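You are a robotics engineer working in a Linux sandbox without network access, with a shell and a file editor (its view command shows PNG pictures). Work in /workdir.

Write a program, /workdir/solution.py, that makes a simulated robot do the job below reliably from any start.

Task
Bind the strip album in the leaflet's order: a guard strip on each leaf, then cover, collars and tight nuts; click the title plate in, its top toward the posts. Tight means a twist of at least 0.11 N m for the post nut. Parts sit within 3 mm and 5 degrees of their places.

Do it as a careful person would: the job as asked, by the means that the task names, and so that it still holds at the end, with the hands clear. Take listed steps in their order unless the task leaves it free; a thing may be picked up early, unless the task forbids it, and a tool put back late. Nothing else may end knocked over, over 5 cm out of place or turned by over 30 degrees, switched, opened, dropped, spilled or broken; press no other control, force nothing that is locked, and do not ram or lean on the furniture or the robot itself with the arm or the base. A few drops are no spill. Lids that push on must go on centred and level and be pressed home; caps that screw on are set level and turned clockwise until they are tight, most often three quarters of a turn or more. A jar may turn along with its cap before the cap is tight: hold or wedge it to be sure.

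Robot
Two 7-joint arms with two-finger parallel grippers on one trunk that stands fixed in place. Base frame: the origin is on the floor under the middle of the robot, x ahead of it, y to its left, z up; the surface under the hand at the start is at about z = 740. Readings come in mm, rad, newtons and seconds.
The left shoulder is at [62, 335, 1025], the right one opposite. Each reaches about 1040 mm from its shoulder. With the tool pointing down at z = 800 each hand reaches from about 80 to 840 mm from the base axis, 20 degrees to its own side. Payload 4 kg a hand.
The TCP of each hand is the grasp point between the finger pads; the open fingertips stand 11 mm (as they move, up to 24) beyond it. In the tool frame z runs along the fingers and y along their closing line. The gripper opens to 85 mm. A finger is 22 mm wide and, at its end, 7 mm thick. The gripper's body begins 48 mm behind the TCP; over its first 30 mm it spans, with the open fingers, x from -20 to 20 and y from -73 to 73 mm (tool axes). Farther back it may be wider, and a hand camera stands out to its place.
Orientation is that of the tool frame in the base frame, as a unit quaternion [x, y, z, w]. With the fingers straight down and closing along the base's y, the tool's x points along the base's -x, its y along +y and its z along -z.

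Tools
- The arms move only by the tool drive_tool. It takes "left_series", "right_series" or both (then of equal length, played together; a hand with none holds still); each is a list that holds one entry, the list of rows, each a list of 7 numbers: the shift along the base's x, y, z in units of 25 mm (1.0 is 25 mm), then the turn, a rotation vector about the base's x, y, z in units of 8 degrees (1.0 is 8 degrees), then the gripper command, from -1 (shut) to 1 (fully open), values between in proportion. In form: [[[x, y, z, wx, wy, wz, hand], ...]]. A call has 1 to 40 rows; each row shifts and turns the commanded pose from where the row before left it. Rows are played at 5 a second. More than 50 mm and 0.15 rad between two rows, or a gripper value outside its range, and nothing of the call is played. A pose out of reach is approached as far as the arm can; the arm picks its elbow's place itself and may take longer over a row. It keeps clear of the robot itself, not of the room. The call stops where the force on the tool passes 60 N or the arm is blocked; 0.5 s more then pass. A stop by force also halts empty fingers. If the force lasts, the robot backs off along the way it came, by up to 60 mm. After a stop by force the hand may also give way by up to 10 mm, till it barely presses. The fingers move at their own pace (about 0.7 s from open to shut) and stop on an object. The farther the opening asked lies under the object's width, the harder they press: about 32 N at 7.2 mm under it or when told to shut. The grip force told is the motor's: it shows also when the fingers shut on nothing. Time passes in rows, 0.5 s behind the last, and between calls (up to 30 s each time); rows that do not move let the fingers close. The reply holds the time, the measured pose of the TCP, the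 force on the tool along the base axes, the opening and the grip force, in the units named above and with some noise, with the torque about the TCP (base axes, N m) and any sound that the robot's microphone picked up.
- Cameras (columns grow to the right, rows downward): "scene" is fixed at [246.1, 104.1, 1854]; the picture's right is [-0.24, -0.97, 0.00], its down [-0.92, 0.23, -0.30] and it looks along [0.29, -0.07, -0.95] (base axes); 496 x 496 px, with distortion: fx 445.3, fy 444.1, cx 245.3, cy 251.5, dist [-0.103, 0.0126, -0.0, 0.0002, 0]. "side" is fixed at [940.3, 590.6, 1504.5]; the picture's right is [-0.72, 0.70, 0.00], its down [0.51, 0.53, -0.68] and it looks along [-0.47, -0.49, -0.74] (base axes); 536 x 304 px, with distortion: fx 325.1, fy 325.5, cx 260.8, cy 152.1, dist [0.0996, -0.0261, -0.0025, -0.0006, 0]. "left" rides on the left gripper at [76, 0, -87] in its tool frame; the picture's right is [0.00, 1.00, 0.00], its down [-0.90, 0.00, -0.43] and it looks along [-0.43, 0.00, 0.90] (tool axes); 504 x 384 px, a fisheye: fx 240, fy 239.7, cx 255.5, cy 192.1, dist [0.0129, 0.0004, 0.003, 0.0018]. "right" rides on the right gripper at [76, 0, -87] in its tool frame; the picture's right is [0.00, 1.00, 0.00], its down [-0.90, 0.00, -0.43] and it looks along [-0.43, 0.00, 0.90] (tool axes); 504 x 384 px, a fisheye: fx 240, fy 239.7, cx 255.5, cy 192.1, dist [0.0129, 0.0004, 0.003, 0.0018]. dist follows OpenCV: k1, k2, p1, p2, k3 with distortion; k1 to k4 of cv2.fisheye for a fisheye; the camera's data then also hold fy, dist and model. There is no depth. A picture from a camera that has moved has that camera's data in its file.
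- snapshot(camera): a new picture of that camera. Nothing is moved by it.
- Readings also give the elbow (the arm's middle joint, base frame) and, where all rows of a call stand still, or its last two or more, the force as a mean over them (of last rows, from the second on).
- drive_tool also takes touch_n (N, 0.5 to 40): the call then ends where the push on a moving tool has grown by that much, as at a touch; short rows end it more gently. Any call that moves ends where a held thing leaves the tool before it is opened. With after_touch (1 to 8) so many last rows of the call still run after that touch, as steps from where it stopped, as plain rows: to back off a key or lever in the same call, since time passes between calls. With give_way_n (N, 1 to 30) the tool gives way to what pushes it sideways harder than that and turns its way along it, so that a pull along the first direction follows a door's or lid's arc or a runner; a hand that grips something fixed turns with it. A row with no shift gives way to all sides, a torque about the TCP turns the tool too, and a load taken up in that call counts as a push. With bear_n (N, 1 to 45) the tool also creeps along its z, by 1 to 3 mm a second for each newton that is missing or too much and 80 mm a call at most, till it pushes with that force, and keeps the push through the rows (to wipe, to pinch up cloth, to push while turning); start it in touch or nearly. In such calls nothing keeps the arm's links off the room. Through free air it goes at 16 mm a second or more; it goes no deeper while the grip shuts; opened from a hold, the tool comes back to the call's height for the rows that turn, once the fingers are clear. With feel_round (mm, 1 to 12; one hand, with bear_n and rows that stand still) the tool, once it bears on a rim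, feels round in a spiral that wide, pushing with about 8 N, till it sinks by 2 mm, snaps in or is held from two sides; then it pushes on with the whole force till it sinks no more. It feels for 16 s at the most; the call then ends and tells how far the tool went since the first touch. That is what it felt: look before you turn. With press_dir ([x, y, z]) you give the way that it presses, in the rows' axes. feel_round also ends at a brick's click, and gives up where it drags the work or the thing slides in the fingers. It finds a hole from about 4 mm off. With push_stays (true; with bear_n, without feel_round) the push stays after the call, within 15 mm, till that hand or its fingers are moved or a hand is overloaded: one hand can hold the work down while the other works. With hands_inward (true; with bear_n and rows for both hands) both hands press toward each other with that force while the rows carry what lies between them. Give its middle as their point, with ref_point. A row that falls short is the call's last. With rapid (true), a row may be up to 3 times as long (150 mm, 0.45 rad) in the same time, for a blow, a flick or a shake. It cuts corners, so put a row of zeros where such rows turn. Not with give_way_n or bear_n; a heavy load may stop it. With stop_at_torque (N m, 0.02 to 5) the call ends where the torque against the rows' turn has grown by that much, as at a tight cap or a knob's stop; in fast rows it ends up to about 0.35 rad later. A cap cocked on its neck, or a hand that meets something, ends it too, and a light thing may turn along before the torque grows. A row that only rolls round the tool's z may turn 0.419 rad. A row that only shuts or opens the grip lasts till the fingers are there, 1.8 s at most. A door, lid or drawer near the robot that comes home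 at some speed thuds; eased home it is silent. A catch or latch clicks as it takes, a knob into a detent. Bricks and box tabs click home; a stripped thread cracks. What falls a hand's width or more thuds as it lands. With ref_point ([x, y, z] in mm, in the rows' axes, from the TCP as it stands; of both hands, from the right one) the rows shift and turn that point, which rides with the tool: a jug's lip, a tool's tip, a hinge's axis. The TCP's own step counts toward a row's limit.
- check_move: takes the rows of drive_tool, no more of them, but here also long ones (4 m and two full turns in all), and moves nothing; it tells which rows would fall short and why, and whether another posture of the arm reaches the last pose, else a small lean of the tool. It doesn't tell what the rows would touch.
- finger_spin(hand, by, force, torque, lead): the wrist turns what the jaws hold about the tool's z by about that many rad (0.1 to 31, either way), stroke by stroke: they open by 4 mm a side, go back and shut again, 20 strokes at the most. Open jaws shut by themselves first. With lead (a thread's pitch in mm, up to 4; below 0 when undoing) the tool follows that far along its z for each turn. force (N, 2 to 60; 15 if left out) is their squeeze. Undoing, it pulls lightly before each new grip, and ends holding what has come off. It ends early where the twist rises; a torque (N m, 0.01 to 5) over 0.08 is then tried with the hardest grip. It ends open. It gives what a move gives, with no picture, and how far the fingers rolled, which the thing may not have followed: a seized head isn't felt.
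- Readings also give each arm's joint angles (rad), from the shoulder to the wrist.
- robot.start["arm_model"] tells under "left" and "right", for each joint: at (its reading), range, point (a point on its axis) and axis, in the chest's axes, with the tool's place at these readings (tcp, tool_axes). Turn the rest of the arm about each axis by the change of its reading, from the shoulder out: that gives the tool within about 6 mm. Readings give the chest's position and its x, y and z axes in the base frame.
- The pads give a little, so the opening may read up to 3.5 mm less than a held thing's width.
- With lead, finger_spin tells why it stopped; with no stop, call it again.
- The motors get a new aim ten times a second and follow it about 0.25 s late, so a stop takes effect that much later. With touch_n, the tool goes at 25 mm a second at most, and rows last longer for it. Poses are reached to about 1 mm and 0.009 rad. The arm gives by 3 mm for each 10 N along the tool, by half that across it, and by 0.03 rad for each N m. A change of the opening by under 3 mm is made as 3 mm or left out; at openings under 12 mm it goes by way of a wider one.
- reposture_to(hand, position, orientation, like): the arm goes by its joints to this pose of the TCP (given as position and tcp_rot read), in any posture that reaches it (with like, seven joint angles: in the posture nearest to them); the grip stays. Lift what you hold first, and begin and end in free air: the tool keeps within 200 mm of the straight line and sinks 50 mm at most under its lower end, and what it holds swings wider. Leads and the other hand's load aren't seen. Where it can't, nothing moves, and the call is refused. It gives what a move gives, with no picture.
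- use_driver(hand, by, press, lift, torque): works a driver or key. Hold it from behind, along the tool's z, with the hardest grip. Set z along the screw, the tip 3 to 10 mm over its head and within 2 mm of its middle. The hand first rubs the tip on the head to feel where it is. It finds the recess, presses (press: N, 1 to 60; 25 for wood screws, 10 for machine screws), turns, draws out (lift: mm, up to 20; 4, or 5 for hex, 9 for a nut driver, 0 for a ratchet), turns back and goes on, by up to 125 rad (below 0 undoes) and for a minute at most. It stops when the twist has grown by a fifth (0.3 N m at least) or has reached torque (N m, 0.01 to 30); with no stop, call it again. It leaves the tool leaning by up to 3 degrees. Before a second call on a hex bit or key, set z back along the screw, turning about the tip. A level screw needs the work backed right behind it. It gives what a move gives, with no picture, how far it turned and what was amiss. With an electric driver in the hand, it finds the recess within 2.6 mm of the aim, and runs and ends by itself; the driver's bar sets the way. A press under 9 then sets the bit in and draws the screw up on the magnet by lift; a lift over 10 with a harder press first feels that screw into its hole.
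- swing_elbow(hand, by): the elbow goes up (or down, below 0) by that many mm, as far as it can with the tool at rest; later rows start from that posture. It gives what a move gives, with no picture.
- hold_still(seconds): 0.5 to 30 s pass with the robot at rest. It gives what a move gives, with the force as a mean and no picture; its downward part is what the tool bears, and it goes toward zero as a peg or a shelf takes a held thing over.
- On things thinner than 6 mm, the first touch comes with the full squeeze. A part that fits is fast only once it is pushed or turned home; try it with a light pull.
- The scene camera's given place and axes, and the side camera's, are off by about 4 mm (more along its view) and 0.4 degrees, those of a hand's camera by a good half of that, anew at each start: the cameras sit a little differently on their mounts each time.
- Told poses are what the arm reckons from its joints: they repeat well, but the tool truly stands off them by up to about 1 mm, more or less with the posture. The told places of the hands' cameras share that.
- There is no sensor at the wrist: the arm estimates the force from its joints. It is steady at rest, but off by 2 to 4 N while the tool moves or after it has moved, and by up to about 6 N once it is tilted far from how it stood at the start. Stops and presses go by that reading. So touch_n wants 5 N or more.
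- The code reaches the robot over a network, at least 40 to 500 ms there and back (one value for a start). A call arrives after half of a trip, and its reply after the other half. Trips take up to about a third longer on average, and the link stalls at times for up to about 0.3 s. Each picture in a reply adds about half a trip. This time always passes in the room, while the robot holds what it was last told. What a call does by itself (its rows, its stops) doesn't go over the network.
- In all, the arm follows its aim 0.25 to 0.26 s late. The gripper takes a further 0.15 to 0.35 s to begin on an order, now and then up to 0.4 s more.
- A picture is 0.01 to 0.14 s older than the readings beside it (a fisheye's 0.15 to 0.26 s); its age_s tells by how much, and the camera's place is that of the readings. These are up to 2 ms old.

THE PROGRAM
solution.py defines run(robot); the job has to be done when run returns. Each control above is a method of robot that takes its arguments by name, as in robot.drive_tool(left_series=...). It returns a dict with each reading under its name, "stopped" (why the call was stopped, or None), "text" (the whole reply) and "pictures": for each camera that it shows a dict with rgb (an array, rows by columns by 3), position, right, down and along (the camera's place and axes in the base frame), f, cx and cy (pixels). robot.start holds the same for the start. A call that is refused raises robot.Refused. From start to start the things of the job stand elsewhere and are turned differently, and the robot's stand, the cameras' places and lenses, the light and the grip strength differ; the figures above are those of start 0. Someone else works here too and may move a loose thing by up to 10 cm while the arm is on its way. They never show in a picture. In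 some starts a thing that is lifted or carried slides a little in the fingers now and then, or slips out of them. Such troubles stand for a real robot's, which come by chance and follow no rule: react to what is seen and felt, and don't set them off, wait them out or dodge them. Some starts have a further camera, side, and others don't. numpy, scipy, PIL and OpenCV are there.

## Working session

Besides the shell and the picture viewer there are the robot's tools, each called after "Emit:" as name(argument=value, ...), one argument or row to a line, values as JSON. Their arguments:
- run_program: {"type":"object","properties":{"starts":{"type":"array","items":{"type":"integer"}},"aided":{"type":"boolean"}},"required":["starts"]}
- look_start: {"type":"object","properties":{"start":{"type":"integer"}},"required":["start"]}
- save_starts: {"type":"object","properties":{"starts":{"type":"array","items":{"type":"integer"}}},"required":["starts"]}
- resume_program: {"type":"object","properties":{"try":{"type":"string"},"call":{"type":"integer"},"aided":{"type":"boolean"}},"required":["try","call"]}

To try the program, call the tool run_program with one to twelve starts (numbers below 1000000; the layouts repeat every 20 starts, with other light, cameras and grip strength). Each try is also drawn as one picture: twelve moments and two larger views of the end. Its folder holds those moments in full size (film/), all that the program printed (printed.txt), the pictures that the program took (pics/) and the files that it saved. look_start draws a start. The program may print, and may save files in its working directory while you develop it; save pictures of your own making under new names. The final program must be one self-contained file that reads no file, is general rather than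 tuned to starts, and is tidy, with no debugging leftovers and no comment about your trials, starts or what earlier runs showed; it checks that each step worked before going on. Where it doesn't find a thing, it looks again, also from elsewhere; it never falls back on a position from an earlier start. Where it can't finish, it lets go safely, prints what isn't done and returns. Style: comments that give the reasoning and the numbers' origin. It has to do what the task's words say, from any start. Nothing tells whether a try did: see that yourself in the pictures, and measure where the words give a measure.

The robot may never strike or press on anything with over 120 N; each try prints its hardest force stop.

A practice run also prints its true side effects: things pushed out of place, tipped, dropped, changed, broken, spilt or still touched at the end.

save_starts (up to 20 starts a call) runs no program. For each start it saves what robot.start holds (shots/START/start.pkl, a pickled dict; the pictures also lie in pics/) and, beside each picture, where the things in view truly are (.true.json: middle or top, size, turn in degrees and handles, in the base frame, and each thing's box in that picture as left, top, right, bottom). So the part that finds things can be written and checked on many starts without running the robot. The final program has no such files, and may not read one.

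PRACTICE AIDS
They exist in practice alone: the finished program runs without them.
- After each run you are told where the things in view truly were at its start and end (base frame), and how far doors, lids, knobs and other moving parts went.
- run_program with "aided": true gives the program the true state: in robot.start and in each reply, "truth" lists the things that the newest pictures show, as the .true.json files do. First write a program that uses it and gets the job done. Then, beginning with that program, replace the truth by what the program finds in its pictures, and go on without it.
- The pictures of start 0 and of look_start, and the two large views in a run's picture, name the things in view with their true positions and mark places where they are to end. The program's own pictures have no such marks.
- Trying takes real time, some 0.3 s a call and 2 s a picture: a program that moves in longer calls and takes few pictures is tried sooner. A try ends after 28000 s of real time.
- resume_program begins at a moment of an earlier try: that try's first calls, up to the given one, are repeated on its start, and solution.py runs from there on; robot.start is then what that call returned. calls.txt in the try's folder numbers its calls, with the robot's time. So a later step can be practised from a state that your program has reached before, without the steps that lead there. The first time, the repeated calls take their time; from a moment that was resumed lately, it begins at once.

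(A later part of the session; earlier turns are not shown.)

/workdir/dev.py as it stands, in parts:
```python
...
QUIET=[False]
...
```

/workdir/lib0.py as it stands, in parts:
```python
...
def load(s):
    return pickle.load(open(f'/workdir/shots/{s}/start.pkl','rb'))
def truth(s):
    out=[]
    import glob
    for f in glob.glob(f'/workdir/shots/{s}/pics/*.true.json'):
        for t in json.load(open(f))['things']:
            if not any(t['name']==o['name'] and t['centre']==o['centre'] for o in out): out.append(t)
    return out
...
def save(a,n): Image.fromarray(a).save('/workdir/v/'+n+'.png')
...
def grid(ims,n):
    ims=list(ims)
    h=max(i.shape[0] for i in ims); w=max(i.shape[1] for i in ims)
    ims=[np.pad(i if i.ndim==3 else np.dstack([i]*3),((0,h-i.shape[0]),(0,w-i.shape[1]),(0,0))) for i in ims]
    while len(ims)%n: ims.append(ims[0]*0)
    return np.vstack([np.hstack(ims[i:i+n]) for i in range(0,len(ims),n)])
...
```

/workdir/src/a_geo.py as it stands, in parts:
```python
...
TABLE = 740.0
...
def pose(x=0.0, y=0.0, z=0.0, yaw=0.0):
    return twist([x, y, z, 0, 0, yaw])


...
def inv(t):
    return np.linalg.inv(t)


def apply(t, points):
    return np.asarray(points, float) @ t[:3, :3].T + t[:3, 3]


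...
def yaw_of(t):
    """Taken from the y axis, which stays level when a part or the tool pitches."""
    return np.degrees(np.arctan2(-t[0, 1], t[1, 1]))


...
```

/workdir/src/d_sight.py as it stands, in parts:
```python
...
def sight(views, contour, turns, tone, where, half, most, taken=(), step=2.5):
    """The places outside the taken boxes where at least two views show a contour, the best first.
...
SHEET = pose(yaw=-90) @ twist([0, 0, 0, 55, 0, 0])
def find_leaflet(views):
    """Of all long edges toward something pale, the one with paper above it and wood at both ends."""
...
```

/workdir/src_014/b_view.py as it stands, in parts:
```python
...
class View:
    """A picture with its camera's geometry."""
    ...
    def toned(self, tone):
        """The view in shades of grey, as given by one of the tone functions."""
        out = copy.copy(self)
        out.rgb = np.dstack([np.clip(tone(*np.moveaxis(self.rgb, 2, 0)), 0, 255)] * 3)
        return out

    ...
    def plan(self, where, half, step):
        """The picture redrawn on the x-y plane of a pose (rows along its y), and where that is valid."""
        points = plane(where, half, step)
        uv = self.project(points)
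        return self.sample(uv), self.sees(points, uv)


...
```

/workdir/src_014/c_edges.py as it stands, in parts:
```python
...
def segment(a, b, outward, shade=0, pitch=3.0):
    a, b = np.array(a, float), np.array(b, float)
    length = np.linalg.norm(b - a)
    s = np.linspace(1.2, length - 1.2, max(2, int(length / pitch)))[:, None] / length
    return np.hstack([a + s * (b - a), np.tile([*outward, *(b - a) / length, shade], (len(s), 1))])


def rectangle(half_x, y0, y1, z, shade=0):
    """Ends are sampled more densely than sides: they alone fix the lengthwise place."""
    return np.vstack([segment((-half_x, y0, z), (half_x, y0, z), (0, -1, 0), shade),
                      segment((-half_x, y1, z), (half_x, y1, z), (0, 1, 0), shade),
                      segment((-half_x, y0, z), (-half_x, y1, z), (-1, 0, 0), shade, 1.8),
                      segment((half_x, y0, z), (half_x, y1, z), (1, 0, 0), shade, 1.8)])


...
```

```bash
cd /workdir && cat lib0.py && python - <<'E'
from dev import *
S=pickle.load(open('SURV.pkl','rb'))
print(sorted(S))
print(truth(8))
E
```

```text
import pickle, json, numpy as np, cv2
from PIL import Image
def load(s):
    return pickle.load(open(f'/workdir/shots/{s}/start.pkl','rb'))
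def truth(s):
    out=[]
    import glob
    for f in glob.glob(f'/workdir/shots/{s}/pics/*.true.json'):
        for t in json.load(open(f))['things']:
            if not any(t['name']==o['name'] and t['centre']==o['centre'] for o in out): out.append(t)
    return out
def up(a,k=2): return cv2.resize(a,None,fx=k,fy=k,interpolation=cv2.INTER_CUBIC)
def save(a,n): Image.fromarray(a).save('/workdir/v/'+n+'.png')
import glob,os
def pic(run,n):
    f=glob.glob(f'/workdir/runs/{run}*/pics/{n:03d}_*.png')[0]
    d=json.load(open(f[:-4]+'.json')); d={k:(np.array(v) if isinstance(v,list) else v) for k,v in d.items()}
    d['rgb']=np.array(Image.open(f).convert('RGB')); return d
def grid(ims,n):
    ims=list(ims)
    h=max(i.shape[0] for i in ims); w=max(i.shape[1] for i in ims)
    ims=[np.pad(i if i.ndim==3 else np.dstack([i]*3),((0,h-i.shape[0]),(0,w-i.shape[1]),(0,0))) for i in ims]
    while len(ims)%n: ims.append(ims[0]*0)
    return np.vstack([np.hstack(ims[i:i+n]) for i in range(0,len(ims),n)])
def axes(p):
    M=np.array([p['right'],p['down'],p['along']],float); u,_,vt=np.linalg.svd(M); return u@vt
def project(p,P):
    c=(np.asarray(P,float)-p['position'])@axes(p).T; k=p['dist']
    if p['model']=='fisheye':
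        r=np.hypot(c[...,0],c[...,1])+1e-9; t=np.arctan2(r,c[...,2]); t2=t*t
        s=t*(1+t2*(k[0]+t2*(k[1]+t2*(k[2]+t2*k[3]))))/r
        x=c[...,0]*s; y=c[...,1]*s
    else:
        a=c[...,0]/c[...,2]; b=c[...,1]/c[...,2]; r2=a*a+b*b; s=1+r2*(k[0]+r2*(k[1]+r2*k[4]))
        x=a*s+2*k[2]*a*b+k[3]*(r2+2*a*a); y=b*s+k[2]*(r2+2*b*b)+2*k[3]*a*b
    return np.stack([x*p['f']+p['cx'],y*p['fy']+p['cy']],-1)
def ray(p,uv):
    uv=np.asarray(uv,float); x=(uv[...,0]-p['cx'])/p['f']; y=(uv[...,1]-p['cy'])/p['fy']; k=p['dist']
    d=np.hypot(x,y)+1e-9; t=d.copy()
    for _ in range(10):
        t2=t*t; t=d/(1+t2*(k[0]+t2*(k[1]+t2*(k[2]+t2*k[3]))))
    return np.stack([x/d*np.sin(t),y/d*np.sin(t),np.cos(t)],-1)@axes(p)
def onz(p,uv,z):
    r=ray(p,uv); return p['position']+r*((z-p['position'][2])/r[...,2])[...,None]
def rect(p,c,yaw,z,w,h,res=.2,gridmm=0):
    a=np.radians(yaw); X=np.array([np.cos(a),np.sin(a),0]); Y=np.array([-np.sin(a),np.cos(a),0])
    u,v=np.meshgrid(np.arange(-w/2,w/2+1e-6,res),np.arange(h/2,-h/2-1e-6,-res))
    P=np.array([c[0],c[1],z])+u[...,None]*X+v[...,None]*Y
    m=project(p,P).astype(np.float32)
    im=cv2.remap(p['rgb'],m[...,0],m[...,1],cv2.INTER_CUBIC)
    if gridmm:
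        g=(np.abs(u/gridmm-np.round(u/gridmm))<res/gridmm/2)&(np.abs(v/gridmm-np.round(v/gridmm))<res/gridmm*2.5)|(np.abs(v/gridmm-np.round(v/gridmm))<res/gridmm/2)&(np.abs(u/gridmm-np.round(u/gridmm))<res/gridmm*2.5)
        im[g]=(0,255,255)
    return im
['013_start0', '014_start1', '014_start10', '014_start12', '014_start15', '014_start18', '014_start2', '014_start3', '014_start4', '014_start5', '014_start6', '014_start7', '014_start8', '020_start109', '020_start112', '020_start116', '020_start146', '020_start148', '020_start152', '020_start155', '020_start171', '020_start172', '020_start175', '020_start176']
[{'name': 'album back board', 'centre': [566.0, 12.0, 773.0], 'size': [150.0, 60.0, 66.0], 'yaw': -19.0, 'tilt': 0, 'foot_top_z': [740.0, 805.0]}, {'name': 'yellow album leaf', 'centre': [600.0, -134.0, 753.0], 'size': [144.0, 56.0, 6.0], 'yaw': -79.0, 'tilt': 0, 'foot_top_z': [750.0, 756.0], 'box': [273, 110, 294, 133]}, {'name': 'guard strip', 'centre': [421.0, 396.0, 752.0], 'size': [144.0, 15.0, 4.0], 'yaw': -82.0, 'tilt': 0, 'foot_top_z': [750.0, 754.0], 'box': [231, 200, 253, 227]}, {'name': 'blue album leaf', 'centre': [495.0, 199.0, 753.0], 'size': [144.0, 56.0, 6.0], 'yaw': -93.0, 'tilt': 0, 'foot_top_z': [750.0, 756.0], 'box': [243, 173, 254, 187]}, {'name': 'guard strip', 'centre': [466.0, 402.0, 752.0], 'size': [144.0, 15.0, 4.0], 'yaw': -82.0, 'tilt': 0, 'foot_top_z': [750.0, 754.0], 'box': [223, 195, 244, 222]}, {'name': 'red album leaf', 'centre': [514.0, -151.0, 753.0], 'size': [144.0, 56.0, 6.0], 'yaw': -79.0, 'tilt': 0, 'foot_top_z': [750.0, 756.0], 'box': [288, 116, 310, 139]}, {'name': 'guard strip', 'centre': [510.0, 408.0, 752.0], 'size': [144.0, 15.0, 4.0], 'yaw': -82.0, 'tilt': 0, 'foot_top_z': [750.0, 754.0], 'box': [214, 190, 235, 217]},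 {'name': 'green album leaf', 'centre': [669.0, 190.0, 753.0], 'size': [144.0, 56.0, 6.0], 'yaw': -93.0, 'tilt': 0, 'foot_top_z': [750.0, 756.0], 'box': [215, 143, 243, 166]}, {'name': 'guard strip', 'centre': [555.0, 414.0, 752.0], 'size': [144.0, 15.0, 4.0], 'yaw': -82.0, 'tilt': 0, 'foot_top_z': [750.0, 754.0], 'box': [204, 186, 227, 212]}, {'name': 'orange album leaf', 'centre': [429.0, -168.0, 753.0], 'size': [144.0, 56.0, 6.0], 'yaw': -79.0, 'tilt': 0, 'foot_top_z': [750.0, 756.0], 'box': [304, 122, 326, 145]}, {'name': 'guard strip', 'centre': [599.0, 420.0, 752.0], 'size': [144.0, 15.0, 4.0], 'yaw': -82.0, 'tilt': 0, 'foot_top_z': [750.0, 754.0], 'box': [196, 181, 218, 208]}, {'name': 'purple album leaf', 'centre': [582.0, 194.0, 753.0], 'size': [144.0, 56.0, 6.0], 'yaw': -93.0, 'tilt': 0, 'foot_top_z': [750.0, 756.0], 'box': [228, 152, 258, 177]}, {'name': 'guard strip', 'centre': [644.0, 426.0, 752.0], 'size': [144.0, 15.0, 4.0], 'yaw': -82.0, 'tilt': 0, 'foot_top_z': [750.0, 754.0], 'box': [188, 177, 210, 203]}, {'name': 'album cover', 'centre': [772.0, -293.0, 753.0], 'size': [150.0, 58.0, 7.0], 'yaw': -99.0, 'tilt': 0, 'foot_top_z': [750.0, 757.0], 'box': [265, 80, 288, 99]}, {'name': 'post collar', 'centre': [582.0, 100.0, 743.0], 'size': [18.0, 18.0, 6.0], 'yaw': 121.0, 'tilt': 0, 'foot_top_z': [740.0, 746.0]}, {'name': 'post collar', 'centre': [415.0, 4.0, 743.0], 'size': [18.0, 18.0, 6.0], 'yaw': -52.0, 'tilt': 0, 'foot_top_z': [740.0, 746.0]}]
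```

```bash
cd /workdir && cat > t40.py <<'E'
from dev import *
def mk(d):
    v=View.__new__(View); v.__dict__=dict(d,rgb=d['rgb'].astype(np.float32)); return v
S=pickle.load(open('SURV.pkl','rb'))
run=[r for r in S if r[9:]==sys.argv[1]][-1]
V=[mk(d) for d in S[run][0]]
ims=[cv2.resize(v.rgb.astype(np.uint8),(504,384)) for v in V]+[np.zeros((384,504,3),np.uint8)]
from PIL import Image
Image.fromarray(np.vstack([np.hstack(ims[:4]),np.hstack(ims[4:])])).save('v/a.png')
E
python t40.py 148
```

```text
(no output)
```

View /workdir/v/a.png

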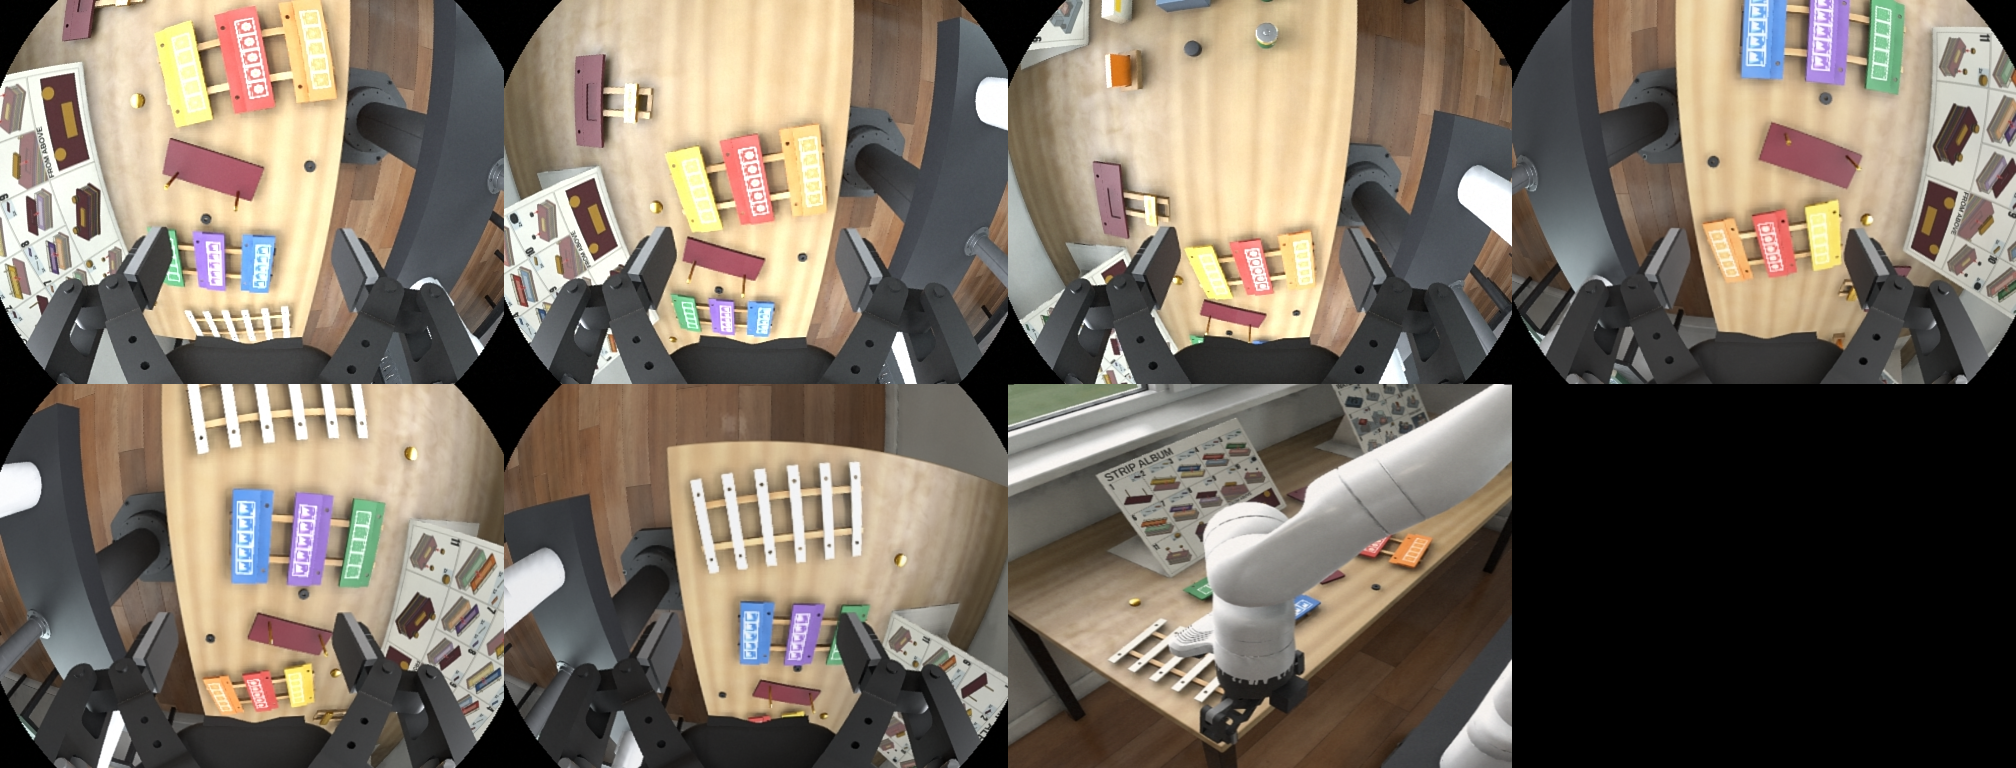

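```bash
cd /workdir && cat > t41.py <<'E'
from dev import *
import time
from multiprocessing import Pool
def mk(d):
    v=View.__new__(View); v.__dict__=dict(d,rgb=d['rgb'].astype(np.float32)); return v
S=pickle.load(open('SURV.pkl','rb'))
def smooth(red,green,blue): return cv2.GaussianBlur(green,(0,0),1.5)
def sweep(views):
    def agreement(foot):
        marks=[]
        for grey in greys:
            image,valid=grey.plan(foot@SHEET@pose(0,110),(480,96),6)
            marks.append(valid*np.tanh((image[...,0]-cv2.blur(image[...,0],(9,1)))/15))
        along=np.convolve((np.sum(marks,0)**2-np.square(marks).sum(0)).sum(0),np.ones(69),'same')
        return along.max(),foot@pose(0,480-6*along.argmax())
    greys=[v.toned(smooth) for v in views if v.hand is not None]
    return sorted((agreement(pose(x,0,TABLE,yaw)) for x in range(500,960,12) for yaw in range(-36,37,6)),key=lambda a:-a[0])
def one(run):
    V=[mk(d) for d in S[run][0]]; QUIET[0]=True
    t=time.time(); A=sweep(V); t=time.time()-t
    b=A[0]; o=[a for a in A if abs(apply(inv(b[1]),a[1][:3,3])[0])>60][0]
    edge = segment((0, -212, 1), (0, 212, 1), (-1, 0, 0))
    r=[sight(V,edge,np.arange(-6,6.1,1.5),tone,b[1],(24,24),1,step=4)[0] for tone in (paper,None)]
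    return '%s old %s | %.0f %s other %.0f  %.1fs | %.2f %s | %.2f %s'%(run[9:],f(find_leaflet(V)),b[0],f(b[1]),o[0],t,r[0][0],f(r[0][1]),r[1][0],f(r[1][1]))
def f(T): return '[%.0f %.0f %.1f]'%(*T[:2,3],yaw_of(T))
cv2.setNumThreads(1)
with Pool(2) as p:
    for o in p.imap(one,sorted([r for r in S if len(sys.argv)<2 or r[:3] in sys.argv or r[9:] in sys.argv],key=lambda r:int(r[9:])%20)): print(o,flush=True)
E
OMP_NUM_THREADS=1 python t41.py
```

```text
0 old [736 -28 4.5] | 3035 [720 -36 6.0] other 2242  3.0s | 0.83 [735 -26 4.5] | 0.74 [737 -46 4.5]
1 old [752 -28 3.0] | 3242 [740 -24 -0.0] other 2262  2.9s | 0.86 [752 -28 3.0] | 0.80 [756 -40 1.5]
2 old [740 -36 -10.5] | 3478 [390 184 36.0] other 2478  2.9s | 0.17 [385 151 40.5] | 0.19 [391 156 30.0]
3 old [592 20 -4.5] | 4444 [587 30 -6.0] other 2814  3.0s | 0.98 [594 21 -4.5] | 0.96 [595 25 -4.5]
4 old [704 48 15.0] | 2578 [384 160 36.0] other 2047  2.8s | 0.14 [370 180 37.5] | 0.24 [374 133 30.0]
5 old [636 12 -9.0] | 2346 [633 6 -6.0] other 2136  3.1s | 0.92 [637 14 -9.0] | 0.80 [636 -2 -9.0]
6 old [804 24 -15.0] | 4411 [459 -73 -36.0] other 3708  3.0s | 0.04 [464 -106 -30.0] | 0.25 [432 -83 -30.0]
146 old [808 44 -15.0] | 3444 [459 -73 -36.0] other 3381  3.0s | 0.07 [486 -63 -39.0] | 0.26 [438 -68 -30.0]
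7 old [680 -4 15.0] | 3028 [554 -24 -36.0] other 2535  2.5s | 0.28 [560 -3 -39.0] | 0.24 [588 -19 -30.0]
8 old [768 32 3.0] | 3257 [762 18 6.0] other 3023  2.5s | 0.93 [769 31 3.0] | 0.84 [773 31 3.0]
148 old [556 212 -1.5] | 3418 [764 24 -0.0] other 3410  2.4s | 0.83 [768 24 3.0] | 0.80 [768 20 3.0]
109 old [676 236 7.5] | 3110 [578 24 -36.0] other 2217  2.4s | 0.18 [611 30 -33.0] | 0.18 [598 39 -33.0]
10 old [644 -36 -3.0] | 2946 [549 -68 36.0] other 2780  2.6s | 0.28 [544 -101 33.0] | 0.27 [547 -99 30.0]
171 old [756 64 -13.5] | 3836 [423 155 36.0] other 3640  2.6s | 0.17 [390 161 30.0] | 0.25 [390 161 30.0]
12 old [824 60 -0.0] | 3486 [824 42 -0.0] other 2550  2.8s | 0.84 [824 62 -0.0] | 0.83 [824 62 -0.0]
112 old [828 56 -0.0] | 3210 [824 60 -0.0] other 2825  2.9s | 0.89 [828 56 -0.0] | 0.79 [832 72 -0.0]
152 old [832 52 -0.0] | 3523 [824 60 -0.0] other 3221  3.1s | 0.92 [832 52 -0.0] | 0.84 [832 60 -0.0]
172 old [824 60 -0.0] | 3639 [812 36 -0.0] other 2604  3.3s | 0.93 [824 60 -0.0] | 0.86 [828 60 -0.0]
15 old [816 44 -3.0] | 3345 [812 36 -0.0] other 3016  3.2s | 0.91 [816 44 -3.0] | 0.79 [820 12 -3.0]
155 old [812 32 -3.0] | 3650 [500 0 36.0] other 2906  3.3s | 0.19 [509 1 30.0] | 0.20 [507 10 30.0]
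175 old [820 20 -3.0] | 3894 [496 5 36.0] other 3363  2.9s | 0.16 [507 -17 31.5] | 0.15 [512 -3 30.0]
116 old [748 -56 -1.5] | 3433 [465 49 36.0] other 3184  3.1s | 0.15 [431 54 33.0] | 0.21 [456 67 30.0]
176 old [744 -68 -1.5] | 4514 [465 49 36.0] other 3782  2.8s | 0.16 [431 54 33.0] | 0.21 [451 54 30.0]
18 old [684 -48 -1.5] | 2651 [565 10 36.0] other 1925  2.8s | 0.21 [569 -17 42.0] | 0.21 [592 -0 30.0]
```

```bash
cd /workdir && cat > t41.py <<'E'
from dev import *
import time
from multiprocessing import Pool
def mk(d):
    v=View.__new__(View); v.__dict__=dict(d,rgb=d['rgb'].astype(np.float32)); return v
S=pickle.load(open('SURV.pkl','rb'))
def smooth(red,green,blue): return cv2.GaussianBlur(green,(0,0),1.5)
edge = segment((0, -212, 1), (0, 212, 1), (-1, 0, 0))
def sweep(views):
    def agreement(foot):
        marks=[]
        for grey in greys:
            image,valid=grey.plan(foot@SHEET@pose(0,130),(480,96),6)
            marks.append((np.tanh((image[...,0]-cv2.blur(image[...,0],(9,1)))/15),valid))
        same=sum((a*b-0.2*(a*a+b*b))*(u&v) for (a,u),(b,v) in itertools.combinations(marks,2))
        along=np.convolve(same.sum(0),np.ones(69),'same')
        return along.max(),foot@pose(0,480-6*along.argmax())
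    greys=[v.toned(smooth) for v in views if v.hand is not None]
    C=sight(views, edge, np.arange(-36, 37, 1.5), paper, pose(720, 0, TABLE), (220, 240), 16, step=4)
    return sorted((agreement(c[1])+(c[0],i) for i,c in enumerate(C)),key=lambda a:-a[0])
def one(run):
    V=[mk(d) for d in S[run][0]]; QUIET[0]=True
    t=time.time(); A=sweep(V); t=time.time()-t
    b=A[0]; o=[a for a in A if abs(apply(inv(b[1]),a[1][:3,3])[0])>40][0]
    r=[sight(V,edge,np.arange(-6,6.1,1.5),tone,b[1],(40,40),1,step=4)[0] for tone in (paper,)]
    return '%s old %s | %.0f %s %.2f #%d other %.0f %s %.2f %.1fs | %.2f %s'%(run[9:],f(find_leaflet(V)),b[0],f(b[1]),b[2],b[3],o[0],f(o[1]),o[2],t,r[0][0],f(r[0][1]))
def f(T): return '[%.0f %.0f %.1f]'%(*T[:2,3],yaw_of(T))
cv2.setNumThreads(1)
with Pool(2) as p:
    for o in p.imap(one,sorted([r for r in S if len(sys.argv)<2 or r[:3] in sys.argv or r[9:] in sys.argv],key=lambda r:int(r[9:])%20)): print(o,flush=True)
E
OMP_NUM_THREADS=1 python t41.py
```

```text
0 old [736 -28 4.5] | 603 [727 -40 3.0] 0.69 #1 other 3 [480 602 6.0] 0.50 1.5s | 0.82 [738 -23 3.0]
1 old [752 -28 3.0] | 725 [743 -24 1.5] 0.49 #10 other 0 [571 708 1.5] 0.49 1.8s | 0.86 [752 -44 1.5]
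2 old [740 -36 -10.5] | 207 [740 -36 -10.5] 0.90 #0 other 0 [532 602 -0.0] 0.60 1.6s | 0.92 [741 -32 -10.5]
3 old [592 20 -4.5] | 792 [589 25 -6.0] 0.55 #11 other 3 [709 -399 -34.5] 0.55 1.6s | 0.98 [593 25 -4.5]
4 old [704 48 15.0] | 198 [670 88 18.0] 0.44 #13 other 0 [941 -477 16.5] 0.51 1.6s | 0.86 [701 57 15.0]
5 old [636 12 -9.0] | 470 [626 8 -9.0] 0.71 #3 other 0 [949 516 -6.0] 0.51 1.6s | 0.94 [634 7 -9.0]
6 old [804 24 -15.0] | 602 [799 38 -13.5] 0.75 #1 other 1 [587 -605 -28.5] 0.54 1.6s | 0.92 [804 25 -15.0]
146 old [808 44 -15.0] | 428 [797 42 -13.5] 0.87 #1 other 0 [758 -484 -15.0] 0.50 1.7s | 0.95 [798 29 -13.5]
7 old [680 -4 15.0] | 526 [677 -33 13.5] 0.73 #1 other -0 [823 560 1.5] 0.51 1.6s | 0.80 [679 -7 15.0]
8 old [768 32 3.0] | 570 [769 20 3.0] 0.91 #0 other 0 [611 -607 -3.0] 0.47 1.6s | 0.94 [768 32 3.0]
148 old [556 212 -1.5] | 658 [764 24 -0.0] 0.45 #15 other 0 [911 -463 4.5] 0.57 1.8s | 0.83 [768 24 3.0]
109 old [676 236 7.5] | 572 [677 154 7.5] 0.51 #8 other 39 [713 267 -13.5] 0.44 1.7s | 0.69 [695 116 7.5]
10 old [644 -36 -3.0] | 567 [634 -32 -3.0] 0.60 #5 other 140 [561 -139 36.0] 0.50 1.6s | 0.88 [642 -36 -3.0]
171 old [756 64 -13.5] | 465 [746 59 -12.0] 0.57 #6 other 1 [935 459 -12.0] 0.59 1.5s | 0.78 [754 61 -13.5]
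12 old [824 60 -0.0] | 649 [824 66 -0.0] 0.84 #0 other 4 [761 632 -16.5] 0.51 1.7s | 0.84 [824 62 -0.0]
112 old [828 56 -0.0] | 343 [828 62 -0.0] 0.89 #0 other 4 [758 617 -16.5] 0.51 1.6s | 0.89 [828 58 -0.0]
152 old [832 52 -0.0] | 830 [820 60 -0.0] 0.59 #3 other 1 [769 640 -16.5] 0.50 1.5s | 0.92 [832 52 -0.0]
172 old [824 60 -0.0] | 477 [824 60 -0.0] 0.93 #0 other 5 [758 613 -16.5] 0.51 1.7s | 0.93 [824 60 -0.0]
15 old [816 44 -3.0] | 701 [805 40 -6.0] 0.61 #2 other 4 [736 643 -9.0] 0.47 1.6s | 0.92 [814 47 -3.0]
155 old [812 32 -3.0] | 461 [812 38 -3.0] 0.82 #1 other 4 [724 633 -7.5] 0.47 1.5s | 0.84 [812 38 -3.0]
175 old [820 20 -3.0] | 651 [817 36 -3.0] 0.77 #1 other 1 [617 -621 6.0] 0.46 1.4s | 0.91 [820 16 -3.0]
116 old [748 -56 -1.5] | 706 [739 -64 -1.5] 0.72 #3 other 3 [512 606 -0.0] 0.64 1.7s | 0.96 [747 -56 -1.5]
176 old [744 -68 -1.5] | 620 [735 -70 -1.5] 0.55 #7 other 0 [612 644 -0.0] 0.83 1.5s | 0.79 [743 -66 -1.5]
18 old [684 -48 -1.5] | 362 [677 -62 1.5] 0.59 #3 other 1 [435 605 10.5] 0.63 1.6s | 0.80 [682 -90 -1.5]
```

```bash
cd /workdir && python t40.py 109
```

```text
(no output)
```

View /workdir/v/a.png

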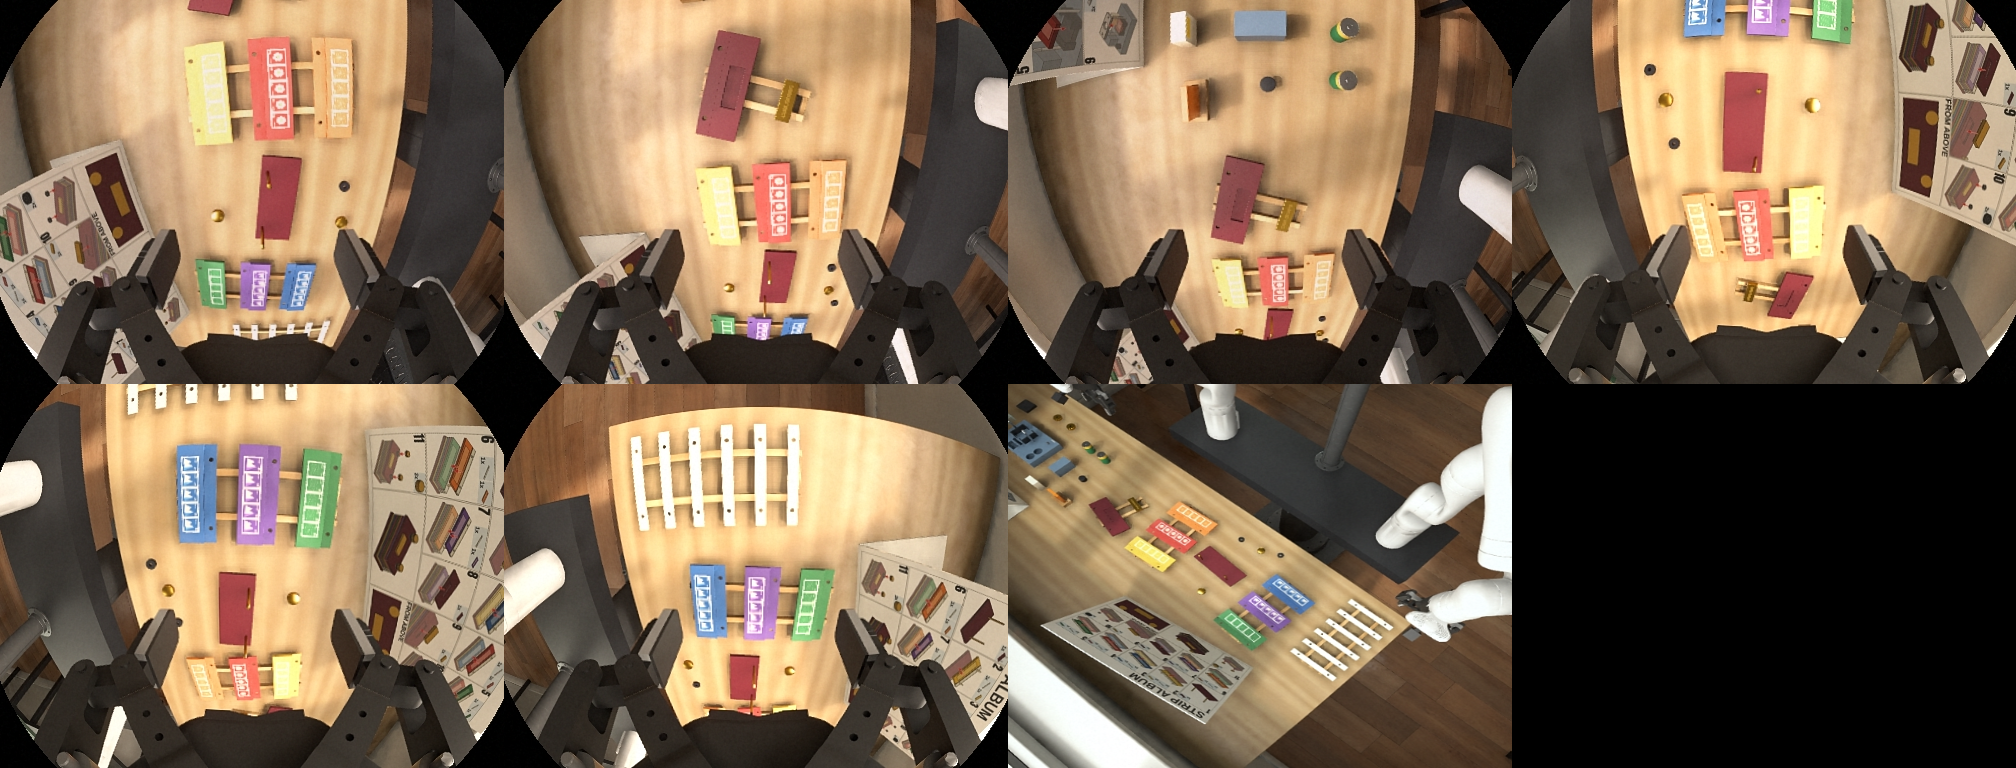

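```bash
cd /workdir && cat > t41.py <<'E'
from dev import *
import time
from multiprocessing import Pool
def mk(d):
    v=View.__new__(View); v.__dict__=dict(d,rgb=d['rgb'].astype(np.float32)); return v
S=pickle.load(open('SURV.pkl','rb'))
def smooth(red,green,blue): return cv2.GaussianBlur(green,(0,0),1.5)
edge = segment((0, -212, 1), (0, 212, 1), (-1, 0, 0))
def sweep(views):
    def agreement(foot):
        marks=[]
        for grey in greys:
            image,valid=grey.plan(foot@SHEET@pose(0,130,5),(480,96),6)
            marks.append((np.tanh((image[...,0]-cv2.blur(image[...,0],(9,1)))/15),valid))
        same=sum((a*b-0.2*(a*a+b*b))*(u&v) for (a,u),(b,v) in itertools.combinations(marks,2))
        along=np.convolve(same.sum(0),np.ones(69),'same')
        return along.max(),foot@pose(0,480-6*along.argmax())
    greys=[v.toned(smooth) for v in views if v.hand is not None]
    C=[c for tone in (paper,None) for c in sight(views, edge, np.arange(-36, 37, 1.5), tone, pose(720, 0, TABLE), (220, 240), 12, step=4)]
    return sorted((agreement(c[1])+(c[0],i) for i,c in enumerate(C)),key=lambda a:-a[0])
def one(run):
    V=[mk(d) for d in S[run][0]]; QUIET[0]=True
    t=time.time(); A=sweep(V); t=time.time()-t
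    b=A[0]; o=[a for a in A if abs(apply(inv(b[1]),a[1][:3,3])[0])>40][0]
    r=sight(V,edge,np.arange(-6,6.1,1.5),paper,b[1],(32,12),1,step=4)[0]
    ends=rectangle(210,-100,100,0); ends=ends[ends[:,4]==0]
    q=sight(V,ends,[0],None,r[1]@SHEET@pose(0,100,3),(50,0),1)[0]
    fin=r[1]@pose(0,(inv(r[1])@q[1])[1,3])
    im=np.hstack([(lambda a:a[0]*(0.3+0.7*a[1][...,None]))(v.plan(fin@SHEET@pose(0,147,3),(250,180),2)) for v in (V[0],V[3],V[4])])[::-1].astype(np.uint8).copy()
    for k in range(3): cv2.rectangle(im,(k*251+20,16),(k*251+230,164),(0,255,255),1)
    return '%s | %.0f %s %.2f #%d other %.0f %s %.2f %.1fs | %.2f %s | %.2f %s'%(run[9:],b[0],f(b[1]),b[2],b[3],o[0],f(o[1]),o[2],t,r[0],f(r[1]),q[0],f(fin)),im
def f(T): return '[%.0f %.0f %.1f]'%(*T[:2,3],yaw_of(T))
cv2.setNumThreads(1)
ims=[]
with Pool(2) as p:
    for o,im in p.imap(one,sorted([r for r in S if len(sys.argv)<2 or r[:3] in sys.argv or r[9:] in sys.argv],key=lambda r:int(r[9:])%20)): print(o,flush=True); ims.append(im)
save(grid(ims,3),'a')
E
OMP_NUM_THREADS=1 python t41.py
```

```text
0 | 685 [726 -28 3.0] 0.69 #1 other 3 [1072 456 -22.5] 0.52 3.1s | 0.82 [738 -23 3.0] | 0.37 [737 -16 3.0]
1 | 818 [743 -24 1.5] 0.49 #10 other 1 [1098 432 -24.0] 0.56 3.2s | 0.86 [752 -32 1.5] | 0.36 [751 -14 1.5]
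2 | 299 [741 -30 -10.5] 0.90 #0 other 2 [508 600 -0.0] 0.58 3.2s | 0.92 [741 -30 -10.5] | 0.47 [742 -28 -10.5]
3 | 849 [593 28 -4.5] 0.96 #12 other 3 [709 -399 -34.5] 0.55 3.2s | 0.99 [593 24 -4.5] | 0.59 [593 29 -4.5]
4 | 298 [712 -17 15.0] 0.71 #1 other 0 [772 478 7.5] 0.53 3.1s | 0.82 [716 -3 15.0] | 0.42 [713 9 15.0]
5 | 497 [635 6 -9.0] 0.93 #0 other 0 [924 516 -0.0] 0.76 3.1s | 0.93 [636 10 -9.0] | 0.41 [636 10 -9.0]
6 | 637 [799 38 -13.5] 0.75 #1 other 1 [1024 491 -13.5] 0.56 3.0s | 0.92 [804 25 -15.0] | 0.44 [806 34 -15.0]
146 | 523 [796 36 -13.5] 0.87 #1 other 0 [810 -504 -12.0] 0.51 3.3s | 0.95 [798 27 -13.5] | 0.42 [799 32 -13.5]
7 | 535 [679 -31 13.5] 0.59 #18 other 0 [643 -628 10.5] 0.56 3.1s | 0.80 [684 -17 15.0] | 0.48 [681 -5 15.0]
8 | 708 [769 20 3.0] 0.91 #0 other 0 [947 479 -4.5] 0.54 3.2s | 0.94 [768 32 3.0] | 0.35 [769 22 3.0]
148 | 773 [768 26 3.0] 0.80 #12 other 1 [941 -471 3.0] 0.53 3.2s | 0.85 [768 26 3.0] | 0.39 [768 26 3.0]
109 | 469 [686 159 7.5] 0.72 #0 other 4 [752 585 4.5] 0.48 3.3s | 0.67 [685 171 7.5] | 0.41 [686 161 7.5]
10 | 405 [643 -36 -3.0] 0.77 #13 other 0 [932 -480 -0.0] 0.77 3.1s | 0.91 [643 -36 -3.0] | 0.39 [644 -33 -3.0]
171 | 702 [746 59 -12.0] 0.57 #6 other 2 [1146 460 -33.0] 0.54 3.0s | 0.78 [754 61 -13.5] | 0.41 [754 58 -13.5]
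12 | 726 [824 42 -0.0] 0.84 #0 other 1 [591 617 -10.5] 0.53 3.1s | 0.84 [824 54 -0.0] | 0.37 [824 79 -0.0]
112 | 650 [828 62 -0.0] 0.89 #0 other 1 [526 -573 -3.0] 0.53 3.3s | 0.89 [828 58 -0.0] | 0.39 [828 63 -0.0]
152 | 728 [820 60 -0.0] 0.59 #3 other 3 [587 613 -9.0] 0.67 3.2s | 0.92 [832 52 -0.0] | 0.42 [832 60 -0.0]
172 | 794 [824 60 -0.0] 0.93 #0 other 6 [758 613 -16.5] 0.51 3.1s | 0.93 [824 60 -0.0] | 0.46 [824 70 -0.0]
15 | 725 [816 44 -3.0] 0.91 #0 other 0 [550 614 10.5] 0.57 3.2s | 0.92 [816 44 -3.0] | 0.35 [816 46 -3.0]
155 | 642 [812 38 -3.0] 0.82 #1 other 1 [551 612 10.5] 0.57 3.2s | 0.84 [812 38 -3.0] | 0.38 [812 35 -3.0]
175 | 677 [821 38 -3.0] 0.91 #0 other 3 [736 635 -9.0] 0.53 3.2s | 0.90 [820 26 -3.0] | 0.35 [821 48 -3.0]
116 | 681 [739 -70 -1.5] 0.72 #3 other 57 [791 237 -18.0] 0.68 3.1s | 0.97 [747 -58 -1.5] | 0.41 [747 -66 -1.5]
176 | 775 [735 -70 -1.5] 0.55 #7 other 1 [507 600 1.5] 0.78 3.4s | 0.79 [743 -66 -1.5] | 0.37 [743 -69 -1.5]
18 | 501 [678 -86 1.5] 0.59 #3 other 3 [1091 454 -33.0] 0.55 3.0s | 0.80 [682 -90 -1.5] | 0.44 [682 -87 -1.5]
```

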